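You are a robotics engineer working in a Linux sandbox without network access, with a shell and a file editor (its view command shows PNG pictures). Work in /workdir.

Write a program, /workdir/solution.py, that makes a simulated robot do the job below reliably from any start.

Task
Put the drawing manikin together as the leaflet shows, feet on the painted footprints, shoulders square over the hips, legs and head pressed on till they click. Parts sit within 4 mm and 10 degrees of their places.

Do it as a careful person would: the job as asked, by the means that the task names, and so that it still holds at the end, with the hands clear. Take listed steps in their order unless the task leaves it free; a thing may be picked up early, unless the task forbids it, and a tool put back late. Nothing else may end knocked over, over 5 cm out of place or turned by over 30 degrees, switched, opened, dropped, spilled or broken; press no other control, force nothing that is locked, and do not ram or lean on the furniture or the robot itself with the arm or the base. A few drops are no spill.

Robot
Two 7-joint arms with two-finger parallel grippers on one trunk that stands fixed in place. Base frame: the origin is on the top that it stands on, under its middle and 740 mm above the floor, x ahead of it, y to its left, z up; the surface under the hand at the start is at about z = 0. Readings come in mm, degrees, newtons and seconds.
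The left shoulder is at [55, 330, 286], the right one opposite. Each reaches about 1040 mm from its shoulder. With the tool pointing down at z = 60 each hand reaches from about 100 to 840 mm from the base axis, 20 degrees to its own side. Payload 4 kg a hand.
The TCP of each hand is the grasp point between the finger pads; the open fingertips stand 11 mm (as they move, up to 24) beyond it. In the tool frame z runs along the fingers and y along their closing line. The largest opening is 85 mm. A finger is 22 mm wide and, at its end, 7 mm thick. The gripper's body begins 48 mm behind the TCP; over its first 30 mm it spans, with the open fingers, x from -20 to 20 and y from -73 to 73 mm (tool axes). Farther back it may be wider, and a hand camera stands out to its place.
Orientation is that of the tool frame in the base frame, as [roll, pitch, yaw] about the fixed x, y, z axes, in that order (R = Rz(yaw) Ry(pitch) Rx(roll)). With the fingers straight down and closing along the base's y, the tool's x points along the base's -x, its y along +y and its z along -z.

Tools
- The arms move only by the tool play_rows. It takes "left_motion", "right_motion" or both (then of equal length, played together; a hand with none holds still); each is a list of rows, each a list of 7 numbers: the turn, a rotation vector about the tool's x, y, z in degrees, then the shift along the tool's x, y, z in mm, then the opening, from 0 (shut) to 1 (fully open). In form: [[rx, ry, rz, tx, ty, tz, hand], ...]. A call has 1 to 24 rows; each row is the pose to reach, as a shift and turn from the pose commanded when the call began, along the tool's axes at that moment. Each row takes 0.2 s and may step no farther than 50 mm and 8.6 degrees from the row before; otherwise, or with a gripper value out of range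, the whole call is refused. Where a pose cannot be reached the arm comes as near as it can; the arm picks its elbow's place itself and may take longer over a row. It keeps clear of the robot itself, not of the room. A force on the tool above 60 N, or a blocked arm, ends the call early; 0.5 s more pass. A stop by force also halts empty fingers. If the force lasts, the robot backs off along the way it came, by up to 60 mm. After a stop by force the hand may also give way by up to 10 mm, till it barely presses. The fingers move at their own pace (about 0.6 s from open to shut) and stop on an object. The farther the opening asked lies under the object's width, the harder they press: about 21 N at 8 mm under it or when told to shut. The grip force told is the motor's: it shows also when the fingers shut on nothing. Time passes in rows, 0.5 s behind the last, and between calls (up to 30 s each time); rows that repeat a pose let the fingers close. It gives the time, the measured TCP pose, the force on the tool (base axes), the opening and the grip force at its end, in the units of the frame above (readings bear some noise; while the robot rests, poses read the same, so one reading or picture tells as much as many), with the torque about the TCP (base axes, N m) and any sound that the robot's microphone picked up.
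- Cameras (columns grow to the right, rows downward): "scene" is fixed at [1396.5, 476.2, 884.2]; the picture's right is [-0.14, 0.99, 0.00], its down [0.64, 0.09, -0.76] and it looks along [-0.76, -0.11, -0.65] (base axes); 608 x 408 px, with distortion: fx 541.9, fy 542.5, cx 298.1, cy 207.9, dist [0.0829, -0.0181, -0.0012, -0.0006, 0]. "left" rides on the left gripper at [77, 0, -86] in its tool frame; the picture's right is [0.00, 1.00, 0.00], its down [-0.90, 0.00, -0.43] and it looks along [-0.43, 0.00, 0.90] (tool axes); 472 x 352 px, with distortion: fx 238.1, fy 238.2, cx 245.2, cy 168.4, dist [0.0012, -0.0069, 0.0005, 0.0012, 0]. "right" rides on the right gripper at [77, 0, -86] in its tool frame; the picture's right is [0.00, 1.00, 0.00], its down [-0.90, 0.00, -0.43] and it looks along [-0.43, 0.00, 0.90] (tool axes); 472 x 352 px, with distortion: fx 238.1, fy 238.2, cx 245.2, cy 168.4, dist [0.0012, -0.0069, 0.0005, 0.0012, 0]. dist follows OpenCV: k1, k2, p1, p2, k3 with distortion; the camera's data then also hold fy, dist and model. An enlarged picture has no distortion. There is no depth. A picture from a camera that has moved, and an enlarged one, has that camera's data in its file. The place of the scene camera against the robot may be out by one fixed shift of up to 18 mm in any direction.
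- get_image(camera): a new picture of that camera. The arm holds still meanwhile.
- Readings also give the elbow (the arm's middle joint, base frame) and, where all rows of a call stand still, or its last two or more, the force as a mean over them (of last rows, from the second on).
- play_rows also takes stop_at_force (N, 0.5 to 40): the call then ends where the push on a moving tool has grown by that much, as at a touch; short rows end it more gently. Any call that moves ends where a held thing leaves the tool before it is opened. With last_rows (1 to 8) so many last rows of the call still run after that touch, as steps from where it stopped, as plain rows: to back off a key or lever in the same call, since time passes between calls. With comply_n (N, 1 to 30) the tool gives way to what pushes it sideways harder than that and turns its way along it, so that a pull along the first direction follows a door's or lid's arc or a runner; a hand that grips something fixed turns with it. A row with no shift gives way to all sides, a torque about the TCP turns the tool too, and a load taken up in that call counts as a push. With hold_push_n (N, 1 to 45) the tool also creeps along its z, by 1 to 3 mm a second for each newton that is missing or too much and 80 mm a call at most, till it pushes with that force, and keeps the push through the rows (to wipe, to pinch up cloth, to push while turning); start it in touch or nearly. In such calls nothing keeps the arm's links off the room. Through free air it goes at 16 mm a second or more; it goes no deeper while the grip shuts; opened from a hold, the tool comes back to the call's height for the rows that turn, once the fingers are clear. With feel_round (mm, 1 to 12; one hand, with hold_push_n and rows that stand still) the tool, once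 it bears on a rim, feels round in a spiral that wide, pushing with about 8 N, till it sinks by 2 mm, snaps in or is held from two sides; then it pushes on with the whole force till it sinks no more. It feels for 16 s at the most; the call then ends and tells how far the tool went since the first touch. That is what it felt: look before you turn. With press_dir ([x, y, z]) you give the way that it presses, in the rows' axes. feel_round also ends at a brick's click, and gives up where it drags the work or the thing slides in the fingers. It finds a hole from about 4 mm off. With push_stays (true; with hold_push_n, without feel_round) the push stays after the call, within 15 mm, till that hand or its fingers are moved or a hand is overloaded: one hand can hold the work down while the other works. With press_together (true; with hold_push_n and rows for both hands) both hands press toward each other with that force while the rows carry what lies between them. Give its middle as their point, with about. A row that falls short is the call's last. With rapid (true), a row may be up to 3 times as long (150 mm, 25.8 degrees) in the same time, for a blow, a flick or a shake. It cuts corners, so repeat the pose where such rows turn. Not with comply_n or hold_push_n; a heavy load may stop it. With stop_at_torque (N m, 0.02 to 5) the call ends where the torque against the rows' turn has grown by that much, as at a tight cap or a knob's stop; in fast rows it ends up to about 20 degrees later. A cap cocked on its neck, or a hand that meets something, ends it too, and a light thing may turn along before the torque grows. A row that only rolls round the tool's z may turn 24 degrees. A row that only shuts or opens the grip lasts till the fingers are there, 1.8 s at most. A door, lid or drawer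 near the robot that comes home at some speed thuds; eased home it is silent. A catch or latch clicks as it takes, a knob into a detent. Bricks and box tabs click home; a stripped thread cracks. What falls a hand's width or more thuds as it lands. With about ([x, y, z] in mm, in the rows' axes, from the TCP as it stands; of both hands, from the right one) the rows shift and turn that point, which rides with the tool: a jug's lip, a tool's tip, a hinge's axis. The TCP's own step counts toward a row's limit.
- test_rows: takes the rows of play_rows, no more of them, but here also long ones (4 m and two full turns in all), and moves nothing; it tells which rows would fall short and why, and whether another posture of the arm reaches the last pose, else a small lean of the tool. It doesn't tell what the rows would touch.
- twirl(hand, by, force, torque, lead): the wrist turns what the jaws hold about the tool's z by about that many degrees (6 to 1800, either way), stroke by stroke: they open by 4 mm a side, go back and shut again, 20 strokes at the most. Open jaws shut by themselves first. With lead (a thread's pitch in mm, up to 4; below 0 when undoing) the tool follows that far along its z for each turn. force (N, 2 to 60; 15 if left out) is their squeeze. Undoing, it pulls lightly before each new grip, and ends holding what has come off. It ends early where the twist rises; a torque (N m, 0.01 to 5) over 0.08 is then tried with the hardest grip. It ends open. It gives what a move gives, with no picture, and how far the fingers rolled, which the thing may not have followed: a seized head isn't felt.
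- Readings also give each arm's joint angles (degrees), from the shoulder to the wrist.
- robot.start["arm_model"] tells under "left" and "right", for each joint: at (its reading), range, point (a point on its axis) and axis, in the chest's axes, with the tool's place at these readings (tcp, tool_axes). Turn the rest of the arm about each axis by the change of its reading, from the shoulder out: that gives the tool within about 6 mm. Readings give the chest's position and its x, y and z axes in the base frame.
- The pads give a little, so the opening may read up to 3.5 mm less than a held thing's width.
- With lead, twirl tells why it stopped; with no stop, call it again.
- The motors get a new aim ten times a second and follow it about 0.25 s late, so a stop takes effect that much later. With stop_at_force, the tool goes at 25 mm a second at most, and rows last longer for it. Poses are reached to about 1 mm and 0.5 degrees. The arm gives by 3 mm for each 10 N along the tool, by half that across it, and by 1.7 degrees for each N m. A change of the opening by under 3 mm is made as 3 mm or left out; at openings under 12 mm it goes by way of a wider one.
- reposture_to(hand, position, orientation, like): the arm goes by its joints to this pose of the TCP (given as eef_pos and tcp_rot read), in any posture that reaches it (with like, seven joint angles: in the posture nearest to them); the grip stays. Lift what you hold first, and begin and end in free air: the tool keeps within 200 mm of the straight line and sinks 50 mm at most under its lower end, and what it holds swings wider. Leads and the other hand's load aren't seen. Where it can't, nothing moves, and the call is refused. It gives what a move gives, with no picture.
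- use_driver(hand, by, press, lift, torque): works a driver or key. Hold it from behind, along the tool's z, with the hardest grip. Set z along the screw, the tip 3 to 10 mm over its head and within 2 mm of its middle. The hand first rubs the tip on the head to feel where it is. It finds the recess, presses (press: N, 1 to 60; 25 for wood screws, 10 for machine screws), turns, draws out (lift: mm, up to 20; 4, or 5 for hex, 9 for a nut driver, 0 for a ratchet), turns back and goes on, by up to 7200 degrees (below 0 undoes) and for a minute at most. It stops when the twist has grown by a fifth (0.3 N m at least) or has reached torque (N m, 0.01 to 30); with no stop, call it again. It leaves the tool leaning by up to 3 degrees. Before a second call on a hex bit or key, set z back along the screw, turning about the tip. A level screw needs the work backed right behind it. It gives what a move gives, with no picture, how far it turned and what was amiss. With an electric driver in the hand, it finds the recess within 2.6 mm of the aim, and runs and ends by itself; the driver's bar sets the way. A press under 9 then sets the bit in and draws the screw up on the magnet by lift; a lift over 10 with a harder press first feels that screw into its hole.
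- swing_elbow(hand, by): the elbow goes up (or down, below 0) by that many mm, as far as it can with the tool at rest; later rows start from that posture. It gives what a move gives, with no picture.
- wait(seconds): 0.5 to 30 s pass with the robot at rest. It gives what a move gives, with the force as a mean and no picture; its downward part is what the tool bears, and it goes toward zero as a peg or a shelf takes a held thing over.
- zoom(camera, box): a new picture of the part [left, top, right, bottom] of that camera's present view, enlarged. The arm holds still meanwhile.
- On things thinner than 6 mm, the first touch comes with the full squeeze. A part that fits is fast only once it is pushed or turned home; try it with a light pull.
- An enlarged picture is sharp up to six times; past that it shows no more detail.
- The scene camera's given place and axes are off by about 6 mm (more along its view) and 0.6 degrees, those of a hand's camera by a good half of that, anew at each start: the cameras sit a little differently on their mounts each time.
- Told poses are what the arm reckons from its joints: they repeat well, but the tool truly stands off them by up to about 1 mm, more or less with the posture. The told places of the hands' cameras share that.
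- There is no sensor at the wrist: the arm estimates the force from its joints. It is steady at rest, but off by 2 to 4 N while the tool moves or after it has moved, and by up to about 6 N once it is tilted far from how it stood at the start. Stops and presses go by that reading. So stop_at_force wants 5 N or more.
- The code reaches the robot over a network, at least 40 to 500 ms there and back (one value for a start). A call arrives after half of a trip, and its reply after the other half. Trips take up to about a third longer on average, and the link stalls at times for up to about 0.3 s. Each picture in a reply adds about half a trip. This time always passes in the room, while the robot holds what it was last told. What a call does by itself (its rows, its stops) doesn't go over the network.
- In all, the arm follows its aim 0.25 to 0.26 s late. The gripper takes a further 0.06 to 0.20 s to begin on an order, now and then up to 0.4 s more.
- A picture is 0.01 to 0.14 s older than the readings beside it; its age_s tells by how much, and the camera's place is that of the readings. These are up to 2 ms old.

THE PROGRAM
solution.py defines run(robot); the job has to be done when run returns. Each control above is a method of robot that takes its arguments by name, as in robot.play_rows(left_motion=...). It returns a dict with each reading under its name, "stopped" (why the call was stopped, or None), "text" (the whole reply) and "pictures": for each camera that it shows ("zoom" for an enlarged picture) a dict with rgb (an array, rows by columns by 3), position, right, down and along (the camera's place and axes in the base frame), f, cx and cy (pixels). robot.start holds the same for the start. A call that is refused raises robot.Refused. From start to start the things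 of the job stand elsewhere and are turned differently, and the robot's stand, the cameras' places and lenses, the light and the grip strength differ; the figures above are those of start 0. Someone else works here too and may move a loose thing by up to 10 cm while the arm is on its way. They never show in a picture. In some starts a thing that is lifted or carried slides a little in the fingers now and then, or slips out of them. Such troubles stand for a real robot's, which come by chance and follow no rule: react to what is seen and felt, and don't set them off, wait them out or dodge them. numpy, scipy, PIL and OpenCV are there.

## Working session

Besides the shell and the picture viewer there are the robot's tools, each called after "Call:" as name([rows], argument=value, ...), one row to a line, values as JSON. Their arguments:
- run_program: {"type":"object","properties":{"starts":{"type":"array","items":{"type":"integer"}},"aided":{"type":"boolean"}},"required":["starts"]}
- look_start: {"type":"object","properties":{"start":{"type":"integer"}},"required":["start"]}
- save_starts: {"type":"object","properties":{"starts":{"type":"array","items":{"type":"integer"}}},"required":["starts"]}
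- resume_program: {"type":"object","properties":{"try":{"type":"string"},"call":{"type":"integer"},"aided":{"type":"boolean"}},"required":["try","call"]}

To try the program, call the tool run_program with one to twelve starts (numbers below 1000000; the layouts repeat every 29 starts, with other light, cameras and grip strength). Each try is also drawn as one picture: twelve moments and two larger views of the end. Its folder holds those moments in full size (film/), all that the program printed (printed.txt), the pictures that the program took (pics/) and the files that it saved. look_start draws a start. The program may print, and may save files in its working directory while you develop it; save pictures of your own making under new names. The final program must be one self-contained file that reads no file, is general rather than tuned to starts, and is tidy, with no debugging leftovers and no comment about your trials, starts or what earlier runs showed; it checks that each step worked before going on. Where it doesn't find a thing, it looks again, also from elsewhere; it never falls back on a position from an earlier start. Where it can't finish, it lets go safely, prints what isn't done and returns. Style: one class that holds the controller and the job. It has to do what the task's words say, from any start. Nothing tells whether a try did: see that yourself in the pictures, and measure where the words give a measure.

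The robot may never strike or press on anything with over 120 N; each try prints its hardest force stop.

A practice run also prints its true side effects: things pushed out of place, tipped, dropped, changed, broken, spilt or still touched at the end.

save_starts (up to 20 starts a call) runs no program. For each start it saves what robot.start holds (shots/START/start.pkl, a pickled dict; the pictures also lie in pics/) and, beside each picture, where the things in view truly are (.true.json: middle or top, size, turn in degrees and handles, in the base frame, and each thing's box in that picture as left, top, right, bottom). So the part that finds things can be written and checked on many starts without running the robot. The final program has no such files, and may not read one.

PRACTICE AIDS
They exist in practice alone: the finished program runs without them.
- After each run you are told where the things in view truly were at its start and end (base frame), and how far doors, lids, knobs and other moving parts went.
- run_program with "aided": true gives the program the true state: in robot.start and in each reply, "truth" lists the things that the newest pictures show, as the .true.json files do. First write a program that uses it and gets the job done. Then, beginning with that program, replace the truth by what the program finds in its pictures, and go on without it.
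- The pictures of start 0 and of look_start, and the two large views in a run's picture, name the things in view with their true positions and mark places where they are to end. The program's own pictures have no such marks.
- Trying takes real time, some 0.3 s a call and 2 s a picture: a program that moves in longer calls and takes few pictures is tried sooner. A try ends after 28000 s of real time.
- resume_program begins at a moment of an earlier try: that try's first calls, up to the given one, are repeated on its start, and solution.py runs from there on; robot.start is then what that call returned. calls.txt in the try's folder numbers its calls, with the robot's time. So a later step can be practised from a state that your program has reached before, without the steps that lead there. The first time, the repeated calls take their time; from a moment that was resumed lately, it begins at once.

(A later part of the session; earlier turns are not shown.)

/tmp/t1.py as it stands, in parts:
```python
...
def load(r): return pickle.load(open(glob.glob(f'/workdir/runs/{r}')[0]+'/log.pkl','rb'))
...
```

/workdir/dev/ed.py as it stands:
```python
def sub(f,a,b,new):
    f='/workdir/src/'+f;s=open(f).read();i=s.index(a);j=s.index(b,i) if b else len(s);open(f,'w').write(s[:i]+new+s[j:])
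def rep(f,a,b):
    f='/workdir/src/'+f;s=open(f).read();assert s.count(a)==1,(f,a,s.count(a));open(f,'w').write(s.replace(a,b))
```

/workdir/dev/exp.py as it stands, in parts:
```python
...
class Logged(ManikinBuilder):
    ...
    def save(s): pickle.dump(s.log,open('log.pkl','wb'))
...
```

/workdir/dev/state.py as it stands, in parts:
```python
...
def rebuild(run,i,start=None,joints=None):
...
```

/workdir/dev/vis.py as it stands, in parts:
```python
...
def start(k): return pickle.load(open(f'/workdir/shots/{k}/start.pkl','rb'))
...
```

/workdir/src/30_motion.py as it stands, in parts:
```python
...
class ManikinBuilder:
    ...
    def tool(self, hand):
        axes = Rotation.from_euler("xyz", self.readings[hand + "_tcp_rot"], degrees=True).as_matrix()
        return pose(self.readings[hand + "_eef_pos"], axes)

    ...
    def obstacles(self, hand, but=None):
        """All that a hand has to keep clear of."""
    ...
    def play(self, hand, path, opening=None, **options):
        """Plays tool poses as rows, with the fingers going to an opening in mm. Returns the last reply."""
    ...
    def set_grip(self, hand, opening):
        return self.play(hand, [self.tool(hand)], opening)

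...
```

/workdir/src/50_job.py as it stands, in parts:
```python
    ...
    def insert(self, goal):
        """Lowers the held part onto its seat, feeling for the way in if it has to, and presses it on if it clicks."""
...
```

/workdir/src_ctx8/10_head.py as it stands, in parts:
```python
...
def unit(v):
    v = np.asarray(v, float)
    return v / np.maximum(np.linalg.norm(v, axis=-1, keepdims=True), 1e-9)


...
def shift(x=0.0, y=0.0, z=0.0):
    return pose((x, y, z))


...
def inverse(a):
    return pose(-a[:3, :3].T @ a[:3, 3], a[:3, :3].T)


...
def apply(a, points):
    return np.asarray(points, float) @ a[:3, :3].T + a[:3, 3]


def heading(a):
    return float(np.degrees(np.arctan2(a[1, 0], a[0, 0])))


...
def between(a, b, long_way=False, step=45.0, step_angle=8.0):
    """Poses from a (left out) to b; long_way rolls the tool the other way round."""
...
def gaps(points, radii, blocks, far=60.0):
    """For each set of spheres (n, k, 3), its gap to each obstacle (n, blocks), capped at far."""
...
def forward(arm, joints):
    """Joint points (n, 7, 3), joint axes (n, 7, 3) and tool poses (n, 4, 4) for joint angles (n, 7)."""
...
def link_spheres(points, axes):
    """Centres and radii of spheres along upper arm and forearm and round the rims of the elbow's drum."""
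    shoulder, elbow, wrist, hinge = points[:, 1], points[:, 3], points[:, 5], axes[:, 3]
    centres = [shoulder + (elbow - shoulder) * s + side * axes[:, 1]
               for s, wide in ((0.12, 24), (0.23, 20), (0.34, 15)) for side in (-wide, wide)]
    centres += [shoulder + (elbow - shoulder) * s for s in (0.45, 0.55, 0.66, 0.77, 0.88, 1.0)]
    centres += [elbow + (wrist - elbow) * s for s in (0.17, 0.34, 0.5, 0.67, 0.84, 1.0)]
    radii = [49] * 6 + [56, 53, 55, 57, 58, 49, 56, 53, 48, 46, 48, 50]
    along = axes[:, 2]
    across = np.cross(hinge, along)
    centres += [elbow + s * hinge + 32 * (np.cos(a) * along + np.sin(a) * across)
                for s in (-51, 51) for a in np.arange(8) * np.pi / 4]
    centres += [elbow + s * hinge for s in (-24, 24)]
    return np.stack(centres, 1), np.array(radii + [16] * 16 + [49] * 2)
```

```bash
cd /workdir/dev; cat state.py; cat > /tmp/t10.py <<'E'
import sys; sys.path.insert(0,'/workdir/dev')
from state import *
b=rebuild('025_start186',79); b.hand='right'
print(b.board[:2,3],heading(b.board))
blocks=b.obstacles('right')
for q in ([116,-52,107,99,53,71,120],[110,-53,107,102,55,70,123],[120,-39,133,102,35,55,141]):
    q=np.array([q],float)
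    pts,axes,tools=forward(b.arms['right'],q)
    c,r=link_spheres(pts,axes)
    print('shoulder',apply(inverse(b.board),pts[0,1]),'elbow',apply(inverse(b.board),pts[0,3]),'wrist',apply(inverse(b.board),pts[0,5]))
    g=gaps(c,r,blocks,200)[0]
    for i in np.argsort(g)[:3]: print('  ',i,round(g[i],1),apply(inverse(b.board),blocks[i].place[:3,3]),blocks[i].half+[blocks[i].corner]*2+[0] if 0 else blocks[i].half,blocks[i].corner)
E
python3 /tmp/t10.py; ls /workdir/runs/025_start186/film
```

```text
"""rebuild a builder from a log entry"""
from fake import *
def rebuild(run,i,start=None,joints=None):
    L=pickle.load(open(f'/workdir/runs/{run}/log.pkl','rb'));p=L[i];k=int(run.split('start')[1])
    F=Fake(start if start is not None else (k if os.path.exists(f'/workdir/shots/{k}') else k%29));b=Logged(F)
    for h in HANDS:
        q=np.array((joints or {}).get(h,p.get('joints',{}).get(h,F.r[h+'_joint angles'])),float)
        if not(joints and h in joints): q=approach(b.arms[h],q[None],p['tool'][h],8)[0][0]
        F.r[h+'_grip_width']=p['width'][h];b.opening[h]=p['width'][h];b.readings.update(F.put(h,q,0))
    b.board=p['board'];b.near,b.far=HANDS if b.board[1,3]>0 else HANDS[::-1]
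    b.loose=[SimpleNamespace(kind=a,place=P) for a,P,w in p['things'] if w=='loose']
    b.figure=[SimpleNamespace(kind=a,place=P,seat=np.eye(4)) for a,P,w in p['things'] if w=='figure']
    for t in b.figure[1:]: t.seat=min(PARTS[t.kind].seats,key=lambda s:apart(b.figure[0].place@s,t.place)[0])
    return b,F,L
00_0s.png
01_32s.png
02_74s.png
03_99s.png
04_130s.png
05_185s.png
06_232s.png
07_332s.png
08_419s.png
09_530s.png
10_739s.png
11_799s.pngTraceback (most recent call last):
  File "/tmp/t10.py", line 3, in <module>
    b=rebuild('025_start186',79); b.hand='right'
                                  ^^^^^^
AttributeError: 'tuple' object has no attribute 'hand' and no __dict__ for setting new attributes
```

```bash
cd /workdir/dev; sed -i "s/b=rebuild('025_start186',79)/b,F,L=rebuild('025_start186',79)/" /tmp/t10.py; python3 /tmp/t10.py
```

```text
[ 452. -328.] 135.15615781573607
shoulder [274.8 272.7 286. ] elbow [-37.6 372.6 549.8] wrist [-148.1   94.7  452.8]
   16 41 [  0. 490. 457.] [ 0.   0.  40.6] 11
   33 60 [-115.7  263.5  129.6] [222.  20. 162.] 0.0
   11 79 [-200.  1008.   452.5] [320.  492.   42.5] 0.0
shoulder [274.3 272.9 286. ] elbow [-30.1 406.8 544.1] wrist [-154.1  138.2  437.8]
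   16 13 [  0. 490. 457.] [ 0.   0.  40.6] 11
   11 44 [-200.  1008.   452.5] [320.  492.   42.5] 0.0
   9 56 [  -0.  1015.5 1000. ] [2000.   484.5 1000. ] 0.0
shoulder [275.1 272.6 286. ] elbow [ 20.2 330.6 615.9] wrist [-153.7  140.1  436.1]
   10 54 [   0.   895.  1368.5] [2000.   605.   631.5] 0.0
   33 88 [-115.7  263.5  129.6] [222.  20. 162.] 0.0
   16 109 [  0. 490. 457.] [ 0.   0.  40.6] 11
```

```bash
cd /workdir/dev; ls ../runs/025_start186/pics | head -5; cat > /tmp/t11.py <<'E'
import sys; sys.path.insert(0,'/workdir/dev')
from state import *
from PIL import Image
ims=[Image.open(f'/workdir/runs/025_start186/film/{n}').convert('RGB') for n in ('07_332s.png','08_419s.png')]
print(ims[0].size)
w,h=ims[0].size
o=Image.new('RGB',(2*w,h));[o.paste(i,(k*w,0)) for k,i in enumerate(ims)];o.save('/tmp/a.png')
E
python3 /tmp/t11.py
```

```text
000_left.json
000_left.png
000_right.json
000_right.png
000_scene.json
(640, 400)
```

View /tmp/a.png

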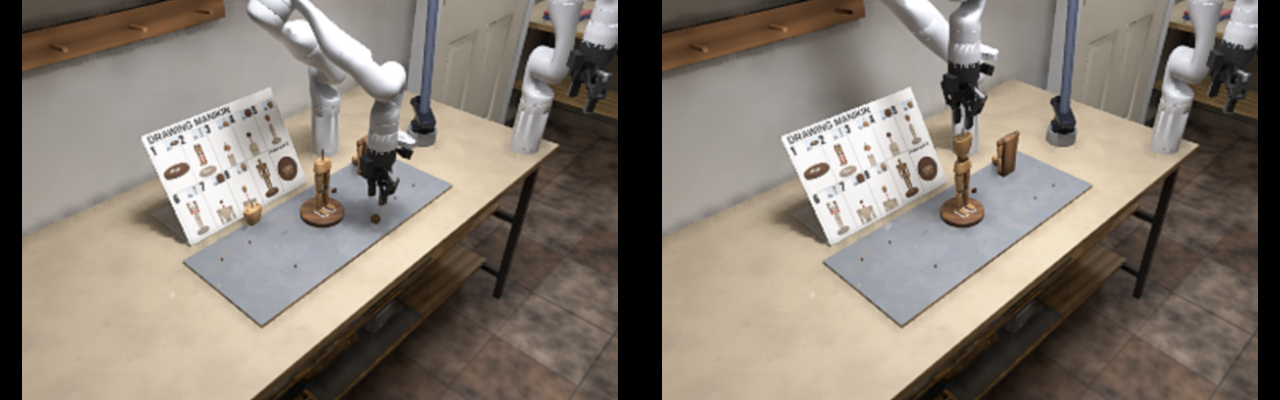

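```bash
cd /workdir/dev; cat >> /tmp/t10.py <<'E'
q=np.array([[110,-53,107,102,55,70,123]],float)
pts,axes,tools=forward(b.arms['right'],q)
hinge,along=axes[0,3],unit(pts[0,3]-pts[0,1]);across=np.cross(hinge,along)
print('axis2.along',axes[0,2]@along)
for p in ([0,450,464],[0,470,460]):
    d=apply(b.board,p)-pts[0,3];print('peg in elbow frame: along',d@along,'hinge',d@hinge,'across',d@across)
print('forearm dir',unit(pts[0,5]-pts[0,3])@np.array([along,hinge,across]).T)
print(b.arms['right'].points,b.arms['right'].axes)
print(b.arms['left'].points,b.arms['left'].axes)
E
python3 /tmp/t10.py | tail -32; grep -h "leant on" ../runs/*/detail.txt ../runs/*/printed.txt | cut -c1-200 | awk '{k=$0; sub(/.*\[.the /,"",k); print}' | sort -u | head -40
```

```text
   33 88 [-115.7  263.5  129.6] [222.  20. 162.] 0.0
   16 109 [  0. 490. 457.] [ 0.   0.  40.6] 11
axis2.along -0.999707016149061
peg in elbow frame: along -57.15990215374319 hinge -71.18627963206609 across -31.66717313315156
peg in elbow frame: along -53.25053476305613 hinge -84.4291610390515 across -46.606177118544935
forearm dir [-0.2  0.   1. ]
[[  60.  -330.   157.7]
 [  60.  -335.4  286. ]
 [  60.  -341.7  496.4]
 [  60.1 -335.4  706.8]
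 [  60.1 -328.9  915.2]
 [  60.1 -328.8 1021.2]
 [  60.2 -328.7 1188.6]] [[ 0.  0.  1.]
 [ 0.  1.  0.]
 [-0.  0. -1.]
 [ 0.  1.  0.]
 [-0.  0. -1.]
 [ 0.  1.  0.]
 [-0. -0. -1.]]
[[  60.   330.   157.7]
 [  59.9  335.4  286. ]
 [  59.9  341.7  496.4]
 [  60.   335.4  706.8]
 [  60.   329.   915.2]
 [  59.9  328.8 1021.1]
 [  59.8  328.6 1188.6]] [[ 0.  0. -1.]
 [-0.  1.  0.]
 [ 0.  0.  1.]
 [-0.  1.  0.]
 [-0. -0.  1.]
 [-0.  1.  0.]
 [-0. -0.  1.]]
    ['the right upper arm leant on something, up to 78 N', 'hardest press of base, trunk or arm so far: 75 N', 'stops so far: 2', 'stopped in row 4 (right hand): the arm was blocked (upper arm on some
   2.0 play l 13 {'stop_at_force': 6} [174.9 654.  240.2] q [  46  -26   98  112   28   67 -139] F [-0.3  0.4 -0.4] w 85.1 0.1 ['the left wrist leant on something, up to 54 N', 'hardest press of base,
   3.2 play l 2  [174.  657.6 238.2] q [  48  -26   99  111   28   67 -139] F [ 0.1 -1.3 -0.2] w 85.1 0.1 ['the left wrist leant on something, up to 8 N', 'hardest press of base, trunk or arm so far: 
 121.9 play r 15 {'stop_at_force': 9} [ 570.1 -652.3   42.8] q [117 -80  97  72  79  86  45] F [0.2 1.3 1.3] w 45.6 0.1 ['the right upper arm leant on something, up to 38 N', 'hardest press of base, t
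 123.4 play r 4  [ 565.4 -651.   100.1] q [117 -76  94  69  75  92  46] F [-0.1 -0.3 -0.6] w 45.6 0.0 ['the right upper arm leant on something, up to 38 N', 'hardest press of base, trunk or arm so far
 153.2 play r 3  [ 436.7 -343.9  260.4] q [ 130  -20  121  102   18   69 -104] F [-1.3  0.4  0.7] w 27.4 25.1 ['the right upper arm leant on something, up to 82 N', 'hardest press of base, trunk or ar
 157.2 play r 2  [ 432.8 -339.5  253.9] q [ 130  -20  120  104   17   68 -104] F [-0.5 -0.8 -0.3] w 27.4 25.1 ['the right upper arm leant on something, up to 97 N', 'hardest press of base, trunk or ar
 161.0 play r 2  [ 432.8 -337.8  257.2] q [ 129  -20  120  103   17   68 -104] F [ 2.1 -0.4 -2.5] w 27.4 25.3 ['the right upper arm leant on something, up to 106 N', 'hardest press of base, trunk or a
 163.0 play r 2  [ 431.7 -336.7  255.5] q [ 129  -20  119  104   17   68 -104] F [-1.7 -0.3  0.6] w 27.4 24.4 ['the right upper arm leant on something, up to 73 N', 'hardest press of base, trunk or ar
 373.1 play r 3  [ 464.8 -532.   128.4] q [110 -53 107 102  55  70 123] F [-1.2  1.4  2.5] w 48.4 0.0 ['the right upper arm leant on something, up to 42 N', 'hardest press of base, trunk or arm so far
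 374.3 play r 2  [ 464.8 -531.1  128.7] q [110 -53 107 102  55  69 122] F [-2.3  1.   1.8] w 48.4 0.1 ['the right upper arm leant on something, up to 65 N', 'hardest press of base, trunk or arm so far
 375.2 play r 1  [ 465.1 -531.   128.7] q [110 -53 107 102  55  69 123] F [-2.3  1.1  2. ] w 48.4 0.0 ['the right upper arm leant on something, up to 13 N', 'hardest press of base, trunk or arm so far
 377.9 repo r 0  [ 461.8 -537.5  127.9] q [120 -39 133 102  35  55 141] F [-0.2  2.1  0.3] w 48.4 0.1 ['the right upper arm leant on something, up to 15 N', 'hardest press of base, trunk or arm so far
 463.5 repo r 0  [ 447.7 -350.2  306.9] q [103 -19  83 108  32  65 -51] F [ 0.3  0.5 -0.1] w 56.5 30.0 ['the right forearm leant on something, up to 97 N', 'hardest press of base, trunk or arm so far:
 464.5 repo r 0  [ 446.8 -348.2  306.7] q [103 -19  83 108  32  65 -51] F [-0.4  1.4 -0.3] w 56.5 30.6 ['the right forearm leant on something, up to 68 N', 'hardest press of base, trunk or arm so far:
 468.3 repo r 0  [ 449.2 -352.9  308.2] q [104 -19  84 108  34  66 -56] F [ 0.2  2.  -1.2] w 56.5 31.2 ['the right forearm leant on something, up to 113 N', 'hardest press of base, trunk or arm so far
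 469.1 repo r 0  [ 449.6 -353.8  308.2] q [104 -19  83 108  34  66 -56] F [ 0.4  1.7 -0.9] w 56.5 31.1 ['the right forearm leant on something, up to 71 N', 'hardest press of base, trunk or arm so far:
 472.8 repo r 0  [ 449.5 -356.   308.9] q [104 -19  83 108  34  66 -58] F [-1.4  1.6 -0.9] w 56.5 31.2 ['the right forearm leant on something, up to 117 N', 'hardest press of base, trunk or arm so far
 473.7 repo r 0  [ 449.4 -352.3  305.1] q [104 -19  84 108  33  65 -55] F [-0.2  0.  -2.3] w 56.5 31.4 ['the right forearm leant on something, up to 92 N', 'hardest press of base, trunk or arm so far:
 478.3 repo r 0  [ 450.2 -354.8  310.6] q [104 -19  83 108  34  67 -56] F [-0.9 -0.3 -1.9] w 56.5 30.9 ['the right forearm leant on something, up to 175 N', 'hardest press of base, trunk or arm so far
 479.1 repo r 0  [ 449.7 -350.9  303.3] q [104 -19  84 108  32  64 -54] F [-0.9  1.2 -1.4] w 56.5 30.8 ['the right forearm leant on something, up to 117 N', 'hardest press of base, trunk or arm so far
 483.4 repo r 0  [ 454.1 -355.6  310. ] q [105 -19  85 107  33  66 -57] F [-2.8 -0.6 -2.1] w 56.5 30.5 ['the right forearm leant on something, up to 176 N', 'hardest press of base, trunk or arm so far
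 484.3 repo r 0  [ 449.6 -350.4  302.4] q [104 -19  85 108  31  64 -53] F [-0.5 -0.1 -1. ] w 56.5 30.5 ['the right forearm leant on something, up to 117 N', 'hardest press of base, trunk or arm so far
 489.6 repo r 0  [ 452.2 -354.5  306. ] q [105 -19  86 107  32  65 -57] F [-0.1 -0.7 -1.3] w 56.5 30.6 ['the right forearm leant on something, up to 214 N', 'hardest press of base, trunk or arm so far
 490.6 repo r 0  [ 448.8 -347.6  299.3] q [104 -19  85 109  31  64 -53] F [ 0.6  0.5 -1.6] w 56.5 30.7 ['the right forearm leant on something, up to 158 N', 'hardest press of base, trunk or arm so far
 493.9 play r 4  [ 447.5 -343.2  308.6] q [105 -20  82 108  34  66 -56] F [-2.1  7.2 -0.2] w 56.5 30.5 ['the right forearm leant on something, up to 263 N', 'hardest press of base, trunk or arm so far
 494.8 play r 1  [ 447.4 -345.3  306.2] q [105 -20  83 109  34  66 -56] F [-0.5  2.  -1.2] w 56.5 30.7 ['the right forearm leant on something, up to 63 N', 'hardest press of base, trunk or arm so far:
 497.3 play r 3  [ 447.9 -345.9  316.9] q [104 -19  81 107  33  68 -56] F [-1.4  1.4 -1. ] w 56.5 30.7 ['the right forearm leant on something, up to 16 N', 'hardest press of base, trunk or arm so far:
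 498.8 play r 1  [ 448.7 -347.2  310.7] q [105 -19  82 108  34  66 -57] F [-0.4 -0.6 -0.8] w 56.5 30.7 ['the right forearm leant on something, up to 64 N', 'hardest press of base, trunk or arm so far:
 501.6 play r 3  [ 448.6 -347.2  370.1] q [100 -19  76  99  32  77 -53] F [ 0.3  0.1 -2.8] w 56.5 30.9 ['the right forearm leant on something, up to 63 N', 'hardest press of base, trunk or arm so far:
464.0 [ 160.3  -22.6  153.5   83.5   19.1   88.4 -144.2] [103.5 -19.4  83.6 108.2  32.6  65.1 -52.6] ['the right forearm leant on something, up to 119 N', 'hardest press of base, trunk or arm so far: 
464.9 [103.6 -19.4  83.3 108.2  33.1  65.4 -53.1] [102.0, -456.8, 685.0] [449.0, -352.3, 307.3] ['right hand out of reach, approached as far as the arm can: row 1', 'the right forearm leant on somethi
466.1 [103.6 -19.4  83.2 108.2  33.2  65.5 -53.1] [102.0, -456.8, 685.0] [448.9, -352.4, 307.3] ['right hand out of reach, approached as far as the arm can: row 1', 'the right forearm leant on somethi
467.1 [100.3 -38.9  66.1  97.4  32.7  84.1  10.4] [103.7 -19.4  83.3 108.2  33.3  65.5 -53.1] ['the right forearm leant on something, up to 71 N', 'hardest press of base, trunk or arm so far: 115 N', 
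repo r 0 [ 417.8 -110.7  340.2] q [-39 -22 -86 132  76  26  29] F [-0.8  7.4 -1.7] w 55.1 0.1 269.3 ['the right upper arm leant on something, up to 55 N', 'hardest press of base, trunk or arm so far: 
repo r 0 [432.4 -94.7 347.7] q [-43 -25 -84 130  73  18  32] F [-1.8  7.9 -1.5] w 55.1 0.1 273.6 ['the right upper arm leant on something, up to 66 N', 'hardest press of base, trunk or arm so far: 66 
the right forearm leant on something, up to 107 N
```

```bash
cd /workdir; grep -l "q \[117 -80  97" runs/*/detail.txt runs/*/printed.txt; cp -r src src_ctx9; cd dev; python3 - <<'E'
from ed import *
rep('10_head.py','''    """Centres and radii of spheres along upper arm and forearm and round the rims of the elbow's drum."""''','''    """Centres and radii of spheres along upper arm and forearm, each of which curves out to its side of the elbow's drum."""''')
rep('10_head.py','''    centres += [elbow + s * hinge for s in (-24, 24)]
    return np.stack(centres, 1), np.array(radii + [16] * 16 + [49] * 2)''','''    outward = hinge * np.sign(((points[:, 2] - elbow) * hinge).sum(1, keepdims=True))
    centres += [elbow + unit(end - elbow) * back + side * out * outward
                for end, side in ((shoulder, 1), (wrist, -1)) for back, out in ((0, 24), (50, 23), (95, 14))]
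    return np.stack(centres, 1), np.array(radii + [16] * 16 + [49] * 6)''')
E
python3 /tmp/t10.py | head -12
```

```text
runs/011_start18/printed.txt
[ 452. -328.] 135.15615781573607
shoulder [274.8 272.7 286. ] elbow [-37.6 372.6 549.8] wrist [-148.1   94.7  452.8]
   16 35 [  0. 490. 457.] [ 0.   0.  40.6] 11
   33 60 [-115.7  263.5  129.6] [222.  20. 162.] 0.0
   11 79 [-200.  1008.   452.5] [320.  492.   42.5] 0.0
shoulder [274.3 272.9 286. ] elbow [-30.1 406.8 544.1] wrist [-154.1  138.2  437.8]
   16 4 [  0. 490. 457.] [ 0.   0.  40.6] 11
   11 44 [-200.  1008.   452.5] [320.  492.   42.5] 0.0
   9 56 [  -0.  1015.5 1000. ] [2000.   484.5 1000. ] 0.0
shoulder [275.1 272.6 286. ] elbow [ 20.2 330.6 615.9] wrist [-153.7  140.1  436.1]
   10 54 [   0.   895.  1368.5] [2000.   605.   631.5] 0.0
   33 88 [-115.7  263.5  129.6] [222.  20. 162.] 0.0
```

```bash
cd /workdir; cat solution.py | head -60; for r in 026 027 028; do echo == $r; cut -c1-200 runs/${r}_start182/printed.txt | head -50; done; sed -n 196,206p runs/025_start182/calls.txt | cut -c1-200
```

```text
import sys; sys.path.insert(0,'/workdir/dev')
from exp import *
def run(robot):
    s0=pickle.load(open('/workdir/shots/8/start.pkl','rb'))
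    if 'arm_model' not in robot.start: robot.start['arm_model']=s0['arm_model']
    if 'right' not in robot.start.get('pictures',{}): robot.start['pictures']=s0['pictures']
    b=Logged(robot);h='right';b.opening[h]=0;T=b.tool(h);print(T[:3,3])
    P=apply(T,(0,0,20))
    for step,dx,dy in [(5,0,0),(1,0,1.5),(1,1.5,0),(1,-1.5,0),(1,0,-1.5),(1,0,0)]:
        print('--- step',step,dx,dy)
        if dx or dy: b.play(h,[T@shift(dx,dy,0)]*2)
        T1=T@shift(dx,dy,0)
        r=b.play(h,between(T1,shift(z=7)@T1,step=step),stop_at_force=6)
        b.look(h,P,35)
        b.set_grip(h,30);b.play(h,[T]*3);b.look(h,P,35);b.set_grip(h,0)
    b.save()
== 026
[ 245.2 -237.5  147.2]
 378.8 play r 1  [ 245.3 -237.2  147.6] q [-89 -22 -89 138 -32  50 -21] F [-1.  -2.8  2.7] w 18.8 32.9 
   torque [-0.1, -0.02, 0.15]
 379.9 play r 1  [ 245.2 -237.3  149.6] q [-89 -22 -88 138 -32  51 -21] F [-0.3 -1.   1.2] w 18.8 33.2 
   torque [0.04, -0.05, 0.02]
 380.8 play r 1  [ 245.2 -237.4  150.5] q [-88 -22 -88 138 -32  51 -21] F [-0.4 -0.8  1.2] w 18.8 32.7 
   torque [-0.02, -0.02, -0.07]
 382.1 play r 1  [ 245.2 -237.4  150.5] q [-88 -22 -88 138 -32  51 -21] F [-0.4 -0.3  1.6] w 18.8 32.8 
   torque [-0.01, -0.02, -0.08]
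 383.0 play r 1  [ 245.4 -237.4  152.5] q [-88 -22 -87 137 -32  51 -21] F [-0.5 -0.5  1. ] w 18.8 32.9 
   torque [-0.02, 0.03, 0.01]
 384.1 play r 1  [ 245.2 -237.5  153.3] q [-87 -22 -87 137 -31  52 -22] F [-0.7 -0.7  0.9] w 18.8 33.2 
   torque [0.05, -0.01, -0.06]
 385.3 play r 1  [ 245.3 -237.4  155.6] q [-87 -22 -86 137 -31  52 -22] F [-0.4 -1.   0.9] w 18.8 33.1 
   torque [0.03, 0.0, -0.07]
 386.2 play r 1  [ 245.2 -237.7  156.9] q [-86 -22 -85 137 -31  52 -22] F [-0.4 -0.7  0.8] w 18.8 33.0 
   torque [0.0, -0.11, 0.01]
 387.5 play r 1  [ 244.7 -237.8  159.4] q [-85 -22 -84 136 -30  53 -23] F [-0.2 -0.5  1.5] w 18.8 32.5 
   torque [-0.01, 0.01, -0.12]
 388.5 play r 1  [ 245.8 -237.7  161.8] q [-86 -22 -84 136 -30  54 -23] F [-1.7  0.   1.7] w 18.8 32.6 
   torque [0.01, -0.23, 0.04]
 389.8 play r 1  [ 245.  -237.5  157.9] q [-85 -22 -84 137 -31  52 -22] F [-0.1 -0.6  3.3] w 18.8 32.7 
 390.7 play r 1  [ 245.7 -237.9  153.9] q [-87 -22 -86 137 -31  52 -22] F [ 1.6 -1.7  3.2] w 18.8 33.3 
 391.6 play r 1  [ 245.7 -237.6  152.3] q [-88 -22 -87 137 -32  51 -21] F [ 0.6 -4.1 11.2] w 18.8 33.2 
 392.6 play r 1  [ 245.7 -237.8  150. ] q [-90 -22 -88 137 -32  51 -21] F [-0.2 -2.3 23.2] w 18.8 33.2 
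== 027
[ 245.2 -237.5  147.2]
 379.7 play r 5  [ 245.7 -237.8  183.8] q [-76 -22 -75 134 -27  58 -26] F [  4.4  -1.6 -16.8] w 18.8 32.9 
   torque [0.0, -0.12, 0.11]
 383.0 play r 10 {'stop_at_force': 20} [ 240.8 -235.7  162.2] q [-84 -21 -84 136 -30  54 -24] F [-1.8  1.7 -7.3] w 18.8 32.8 ["stopped in row 9 (right hand): the force on the tool changed by as much a
== 028
[ 245.2 -237.5  147.2]
--- step 5 0 0
 378.7 play r 2 {'stop_at_force': 6} [ 245.1 -237.3  153.2] q [-87 -22 -86 137 -31  52 -22] F [-0.1  0.2 -2.9] w 18.8 32.8 
 380.5 play r 1  [ 245.1 -237.3  154.7] q [-87 -22 -86 137 -31  52 -22] F [0.1 0.  0.7] w 30.0 0.2 
 381.8 play r 3  [ 245.  -237.3  146.3] q [-90 -22 -89 138 -33  50 -20] F [ 0.6 -0.2  3.2] w 30.0 0.1 
 383.3 play r 1  [ 245.3 -237.3  146.5] q [-91 -22 -90 138 -33  51 -20] F [ 1.1 -0.6  3.1] w 18.8 33.7 
--- step 1 0 1.5
 384.4 play r 2  [ 244.9 -237.1  147.4] q [-89 -22 -88 138 -33  50 -20] F [2.5 1.8 2.3] w 18.8 32.6 
 385.9 play r 8 {'stop_at_force': 6} [ 244.2 -237.9  148.3] q [-89 -22 -88 138 -32  50 -20] F [1.4 1.5 2.3] w 18.8 32.9 ["stopped in row 4 (right hand): the force on the tool changed by as much as was
 387.3 play r 1  [ 243.4 -239.9  148.5] q [-90 -22 -88 138 -32  51 -20] F [ 0.5 -0.7  1.6] w 30.0 0.1 
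 388.6 play r 3  [ 244.8 -238.   146.4] q [-89 -22 -89 138 -33  50 -20] F [ 0.1 -0.5  2.2] w 30.0 0.1 
 390.1 play r 1  [ 245.  -238.   146.6] q [-89 -22 -89 138 -33  50 -20] F [ 0.3 -0.9  2.5] w 18.8 33.1 
--- step 1 1.5 0
 391.2 play r 2  [ 245.2 -238.   146.8] q [-91 -22 -90 138 -33  51 -20] F [-2.8  0.1  1.9] w 18.8 32.6 
 393.0 play r 8 {'stop_at_force': 6} [ 245.5 -237.6  149.4] q [-90 -22 -88 137 -32  51 -20] F [-2.9  0.3  1.9] w 18.8 32.9 ["stopped in row 5 (right hand): the force on the tool changed by as much as 
 394.5 play r 1  [ 248.3 -238.9  149.3] q [-90 -22 -88 138 -32  50 -20] F [-0.5  0.5  2.2] w 29.7 0.0 
 395.8 play r 3  [ 244.5 -237.5  147. ] q [-89 -22 -88 138 -33  50 -21] F [0.5 0.  3. ] w 29.7 0.1 
 397.5 play r 1  [ 244.8 -237.6  147.1] q [-89 -22 -88 138 -33  50 -21] F [ 1.4 -0.4  2.9] w 18.8 32.9 
--- step 1 -1.5 0
 398.6 play r 2  [ 245.  -237.4  147.1] q [-90 -23 -89 138 -32  50 -20] F [ 2.6 -2.8  2.5] w 18.8 32.5 
 400.4 play r 8 {'stop_at_force': 6} [ 244.7 -237.   149.4] q [-88 -23 -88 138 -32  51 -21] F [ 2.9 -4.3  0.8] w 18.8 33.0 ["stopped in row 5 (right hand): the force on the tool changed by as much as 
 402.4 play r 1  [ 244.7 -237.   149.3] q [-88 -23 -88 138 -32  51 -21] F [ 0.4 -0.5  1.4] w 30.0 0.0 
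 403.8 play r 3  [ 244.1 -236.   147.2] q [-90 -22 -89 138 -33  51 -20] F [ 0.4 -0.8  2.4] w 30.0 0.1 
 405.2 play r 1  [ 243.8 -236.3  147.4] q [-90 -22 -89 138 -33  50 -20] F [ 1.1 -2.8  2.7] w 18.8 32.9 
--- step 1 0 -1.5
 406.3 play r 2  [ 244.2 -236.1  147.4] q [-90 -22 -89 138 -33  51 -20] F [-2.4 -0.1  2.9] w 18.8 32.9 
 407.9 play r 8 {'stop_at_force': 6} [ 244.3 -235.6  148. ] q [-89 -23 -89 137 -32  51 -21] F [-0.2 -0.6  2.1] w 18.8 33.1 ["stopped in row 4 (right hand): the force on the tool changed by as much as 
 409.4 play r 1  [ 244.3 -235.6  148. ] q [-89 -23 -89 137 -32  51 -21] F [ 0.2 -0.3  1.9] w 30.0 0.1 
 410.7 play r 3  [ 244.9 -236.8  146.9] q [-89 -22 -89 138 -33  50 -20] F [-0.6  0.5  2.5] w 30.0 0.1 
 412.3 play r 1  [ 245.2 -237.4  146.8] q [-89 -22 -88 138 -33  50 -20] F [ 0.4 -0.4  2.3] w 18.8 32.8 
--- step 1 0 0
 414.6 play r 8 {'stop_at_force': 6} [ 245.3 -237.8  154.1] q [-88 -22 -87 137 -31  52 -21] F [-0.7  0.4  0.8] w 18.8 32.9 
 416.1 play r 1  [ 245.3 -237.8  154. ] q [-88 -22 -87 137 -31  52 -21] F [-0.8  0.4  1. ] w 30.0 0.0 
 417.4 play r 3  [ 245.1 -237.4  147.7] q [-89 -22 -88 138 -33  50 -20] F [-0.4  0.1  1.2] w 30.0 0.1 
 419.1 play r 1  [ 245.5 -237.3  147.8] q [-89 -22 -88 138 -33  50 -20] F [0.8 0.6 0.9] w 18.8 32.9 
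196 367.0 s zoom
197 367.5 s zoom
198 371.1 s play_rows
199 371.4 s zoom
200 376.4 s play_rows
201 377.6 s play_rows
202 379.3 s play_rows
203 381.7 s play_rows
204 382.0 s zoom
205 385.4 s zoom
206 392.7 s play_rows
```

```bash
cd /workdir; cat > solution.py <<'E'
import sys; sys.path.insert(0,'/workdir/dev')
from exp import *
def run(robot):
    s0=pickle.load(open('/workdir/shots/8/start.pkl','rb'))
    if 'arm_model' not in robot.start: robot.start['arm_model']=s0['arm_model']
    if 'right' not in robot.start.get('pictures',{}): robot.start['pictures']=s0['pictures']
    b=Logged(robot);b.quiet=True;h='right';b.opening[h]=30;T=b.tool(h)
    def show(tag,r):
        d=inverse(T)@b.tool(h);print(tag,d[:3,3],Rotation.from_matrix(d[:3,:3]).as_rotvec(degrees=True),'F',T[:3,:3].T@r[h+'_contact_force'],'STOP' if r['stopped'] else '',end=' | ')
    for mode in ('plain','comply_close','comply_both','light'):
      for dy in (2.5,-2.5,4):
        print('\n',mode,dy,end=': ')
        show('open',b.play(h,[T@shift(0,dy,0)]*3,30))
        if mode=='plain': r=b.set_grip(h,0)
        elif mode=='light': r=b.set_grip(h,16.5)
        else: r=b.play(h,[b.tool(h)]*8,0,comply_n=1)
        show('shut',r)
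        r=b.play(h,between(b.tool(h),shift(z=7)@b.tool(h),step=1),stop_at_force=6,**({'comply_n':1} if mode=='comply_both' else {}))
        show('lift',r);print(r[h+'_gripper_force'],end='')
        b.set_grip(h,30)
E
```

```text
(no output)
```

Call:
resume_program(try="runs/025_start182", call=200)

```text
start 182: the program ran to its end; ended at 454 s after 48 calls; force stops 0; side effects: none; picture: runs/029_start182/film.png
truly, at the start (base frame, mm): manikin hips middle [586.0, -662.0, 41.0], turned 22.0 degrees; waist ball middle [641.0, -287.0, 13.0], turned -89.0 degrees; manikin chest middle [317.0, -86.0, 47.0], turned 83.0 degrees; manikin arm middle [239.0, -229.0, 81.0], turned -45.0 degrees; manikin arm middle [195.0, -185.0, 81.0], turned 135.0 degrees; manikin neck middle [492.0, -103.0, 7.0], turned -56.0 degrees; manikin leg middle [574.0, -318.0, 80.0], turned 130.0 degrees; manikin leg middle [477.0, -439.0, 80.0], turned 150.0 degrees; manikin head middle [328.0, -286.0, 28.0], turned 23.0 degrees; leaflet middle [246.0, -576.0, 133.0], turned 138.0 degrees; weighted plinth middle [429.0, -348.0, 26.0], turned 135.0 degrees; manikin work board middle [451.0, -327.0, 68.0], turned 135.0 degrees
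truly, at the end (base frame, mm): manikin hips middle [430.0, -349.0, 189.0], turned 135.0 degrees; waist ball middle [430.0, -349.0, 198.0], turned -114.0 degrees; manikin chest middle [429.0, -349.0, 245.0], turned -43.0 degrees; manikin arm middle [240.0, -230.0, 82.0], turned -48.0 degrees; manikin arm middle [407.0, -328.0, 204.0], turned 137.0 degrees; manikin neck middle [492.0, -103.0, 7.0], turned -56.0 degrees; manikin leg middle [427.0, -332.0, 100.0], turned 134.0 degrees; manikin leg middle [446.0, -352.0, 100.0], turned 135.0 degrees; manikin head middle [328.0, -286.0, 28.0], turned 23.0 degrees; manikin work board middle [450.0, -327.0, 68.0], turned 135.0 degrees; weighted plinth middle [429.0, -349.0, 26.0], turned 135.0 degrees; leaflet middle [246.0, -576.0, 133.0], turned 138.0 degrees

 plain 2.5: open [ 0.2  2.1 -0.2] [0. 0. 0.] F [-0.6  0.2 -2.3]  | shut [ 0.8  1.3 -0.1] [ 0.1 -0.  -0. ] F [ 0.5 -1.5 -2.1]  | lift [ 0.7  1.4 -0.4] [0.1 0.1 0. ] F [ 2.2 -2.  -2.3] STOP | 33.0
 plain -2.5: open [ 0.  -1.8 -0.6] [-0.2 -0.3 -0. ] F [-0.3 -0.3 -2.1]  | shut [-0.1 -2.   0.8] [-0.6 -0.   0.1] F [-0.3 -1.1 -2.2]  | lift [-0.8 -2.  -7.2] [-0.6 -0.   0. ] F [ 0.7 -0.3 -1. ]  | 33.1
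 plain 4: open [0.2 4.2 0. ] [-0.3  0.4  0. ] F [-0.9 -1.3 -1.9]  | shut [ 0.9  2.2 -0.6] [-0.   0.4 -0.1] F [-0.  -5.2 -1.4]  | lift [ 0.7  2.1 -0.8] [ 0.1  0.6 -0.3] F [ 2.2 -2.  -1.6] STOP | 33.4
 comply_close 2.5: open [ 0.3  2.3 -0.4] [ 0.1  0.1 -0.1] F [-0.8  0.1 -1.7]  | shut [ 0.9  1.6 -0.6] [ 0.6  0.1 -0.4] F [ 0.  -0.1 -1.9]  | lift [ 0.9  1.6 -0.9] [ 0.6 -0.  -0.4] F [ 0.2  0.2 -1.9] STOP | 32.7
 comply_close -2.5: open [-0.5 -2.6  0.2] [-0.1 -0.1  0.2] F [-0.4  0.7 -1.6]  | shut [-0.5 -2.7  0.2] [-0.1 -0.1  0.2] F [-0.3  0.2 -1.6]  | lift [-0.5 -2.5 -7. ] [-0.1 -0.1  0.2] F [-0.4  0.5 -0.9]  | 32.8
 comply_close 4: open [-0.5  3.7 -0.5] [0.1 0.3 0.1] F [-0.3 -0.5 -2. ]  | shut [ 0.3  2.2 -0.4] [ 1.6 -0.6 -0.6] F [ 0.1 -0.6 -1.2]  | lift [ 0.2  2.1 -0.6] [ 1.6 -0.5 -0.6] F [ 0.  -0.5 -1.2] STOP | 32.4
 comply_both 2.5: open [-0.2  2.6 -0.2] [0.  0.5 0.1] F [-0.2  0.1 -2.8]  | shut [ 0.3  1.5 -0.4] [ 0.1  0.4 -0.1] F [-0.2 -0.1 -3. ]  | lift [ 0.3  1.5 -0.6] [-0.   0.4 -0.1] F [-0.2  0.1 -3. ] STOP | 32.6
 comply_both -2.5: open [ 0.  -2.4  0.5] [-0.   0.4 -0.1] F [-0.4  1.5 -3. ]  | shut [-0.1 -2.7  0.5] [-0.6  0.3 -0.5] F [-0.6  0.1 -3. ]  | lift [-0.2 -2.9 -7. ] [-1.7 -0.6 -0.5] F [ 0.7 -0.8 -1.3]  | 32.9
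 comply_both 4: open [-0.   4.2 -0.2] [-0.3  0.  -0.1] F [-0.2 -1.2 -2.8]  | shut [ 0.8  2.1 -0. ] [ 1.5  0.2 -1.9] F [-0.1 -3.9 -0.4]  | lift [ 0.7  1.8 -0.3] [ 0.8 -0.  -2. ] F [ 0.8 -0.8 -0.1] STOP | 32.4
 light 2.5: open [ 0.1  1.8 -0.2] [-0.2  0.1  0.1] F [ 0.8 -0.1 -1. ]  | shut [ 0.3  1.3 -0.1] [0.1 0.2 0.1] F [ 0.2 -3.7 -1.2]  | lift [-0.1  1.5 -5.8] [0.2 0.1 0. ] F [-0.  -3.8  3.7]  | 5.1
 light -2.5: open [-0.2 -1.1 -1.3] [0.1 0.2 0. ] F [ 0.2  0.1 -1.3]  | shut [-0.1 -1.3 -1.4] [-0.2 -0.3  0.1] F [ 0.3 -0.6 -1.5]  | lift [-0.8 -1.8 -8.9] [-0.2 -0.3 -0. ] F [ 0.9 -0.2 -0.5]  | 5.7
 light 4: open [-0.1  4.2 -0.2] [0.1 0.1 0. ] F [ 0.3 -1.1 -2.2]  | shut [0.4 2.3 0.3] [ 0.3  0.2 -0.1] F [-0.6 -5.2 -1.9]  | lift [ 0.2  1.9 -3. ] [0.3 0.2 0. ] F [-1.5 -5.   1. ] STOP | 4.0
```

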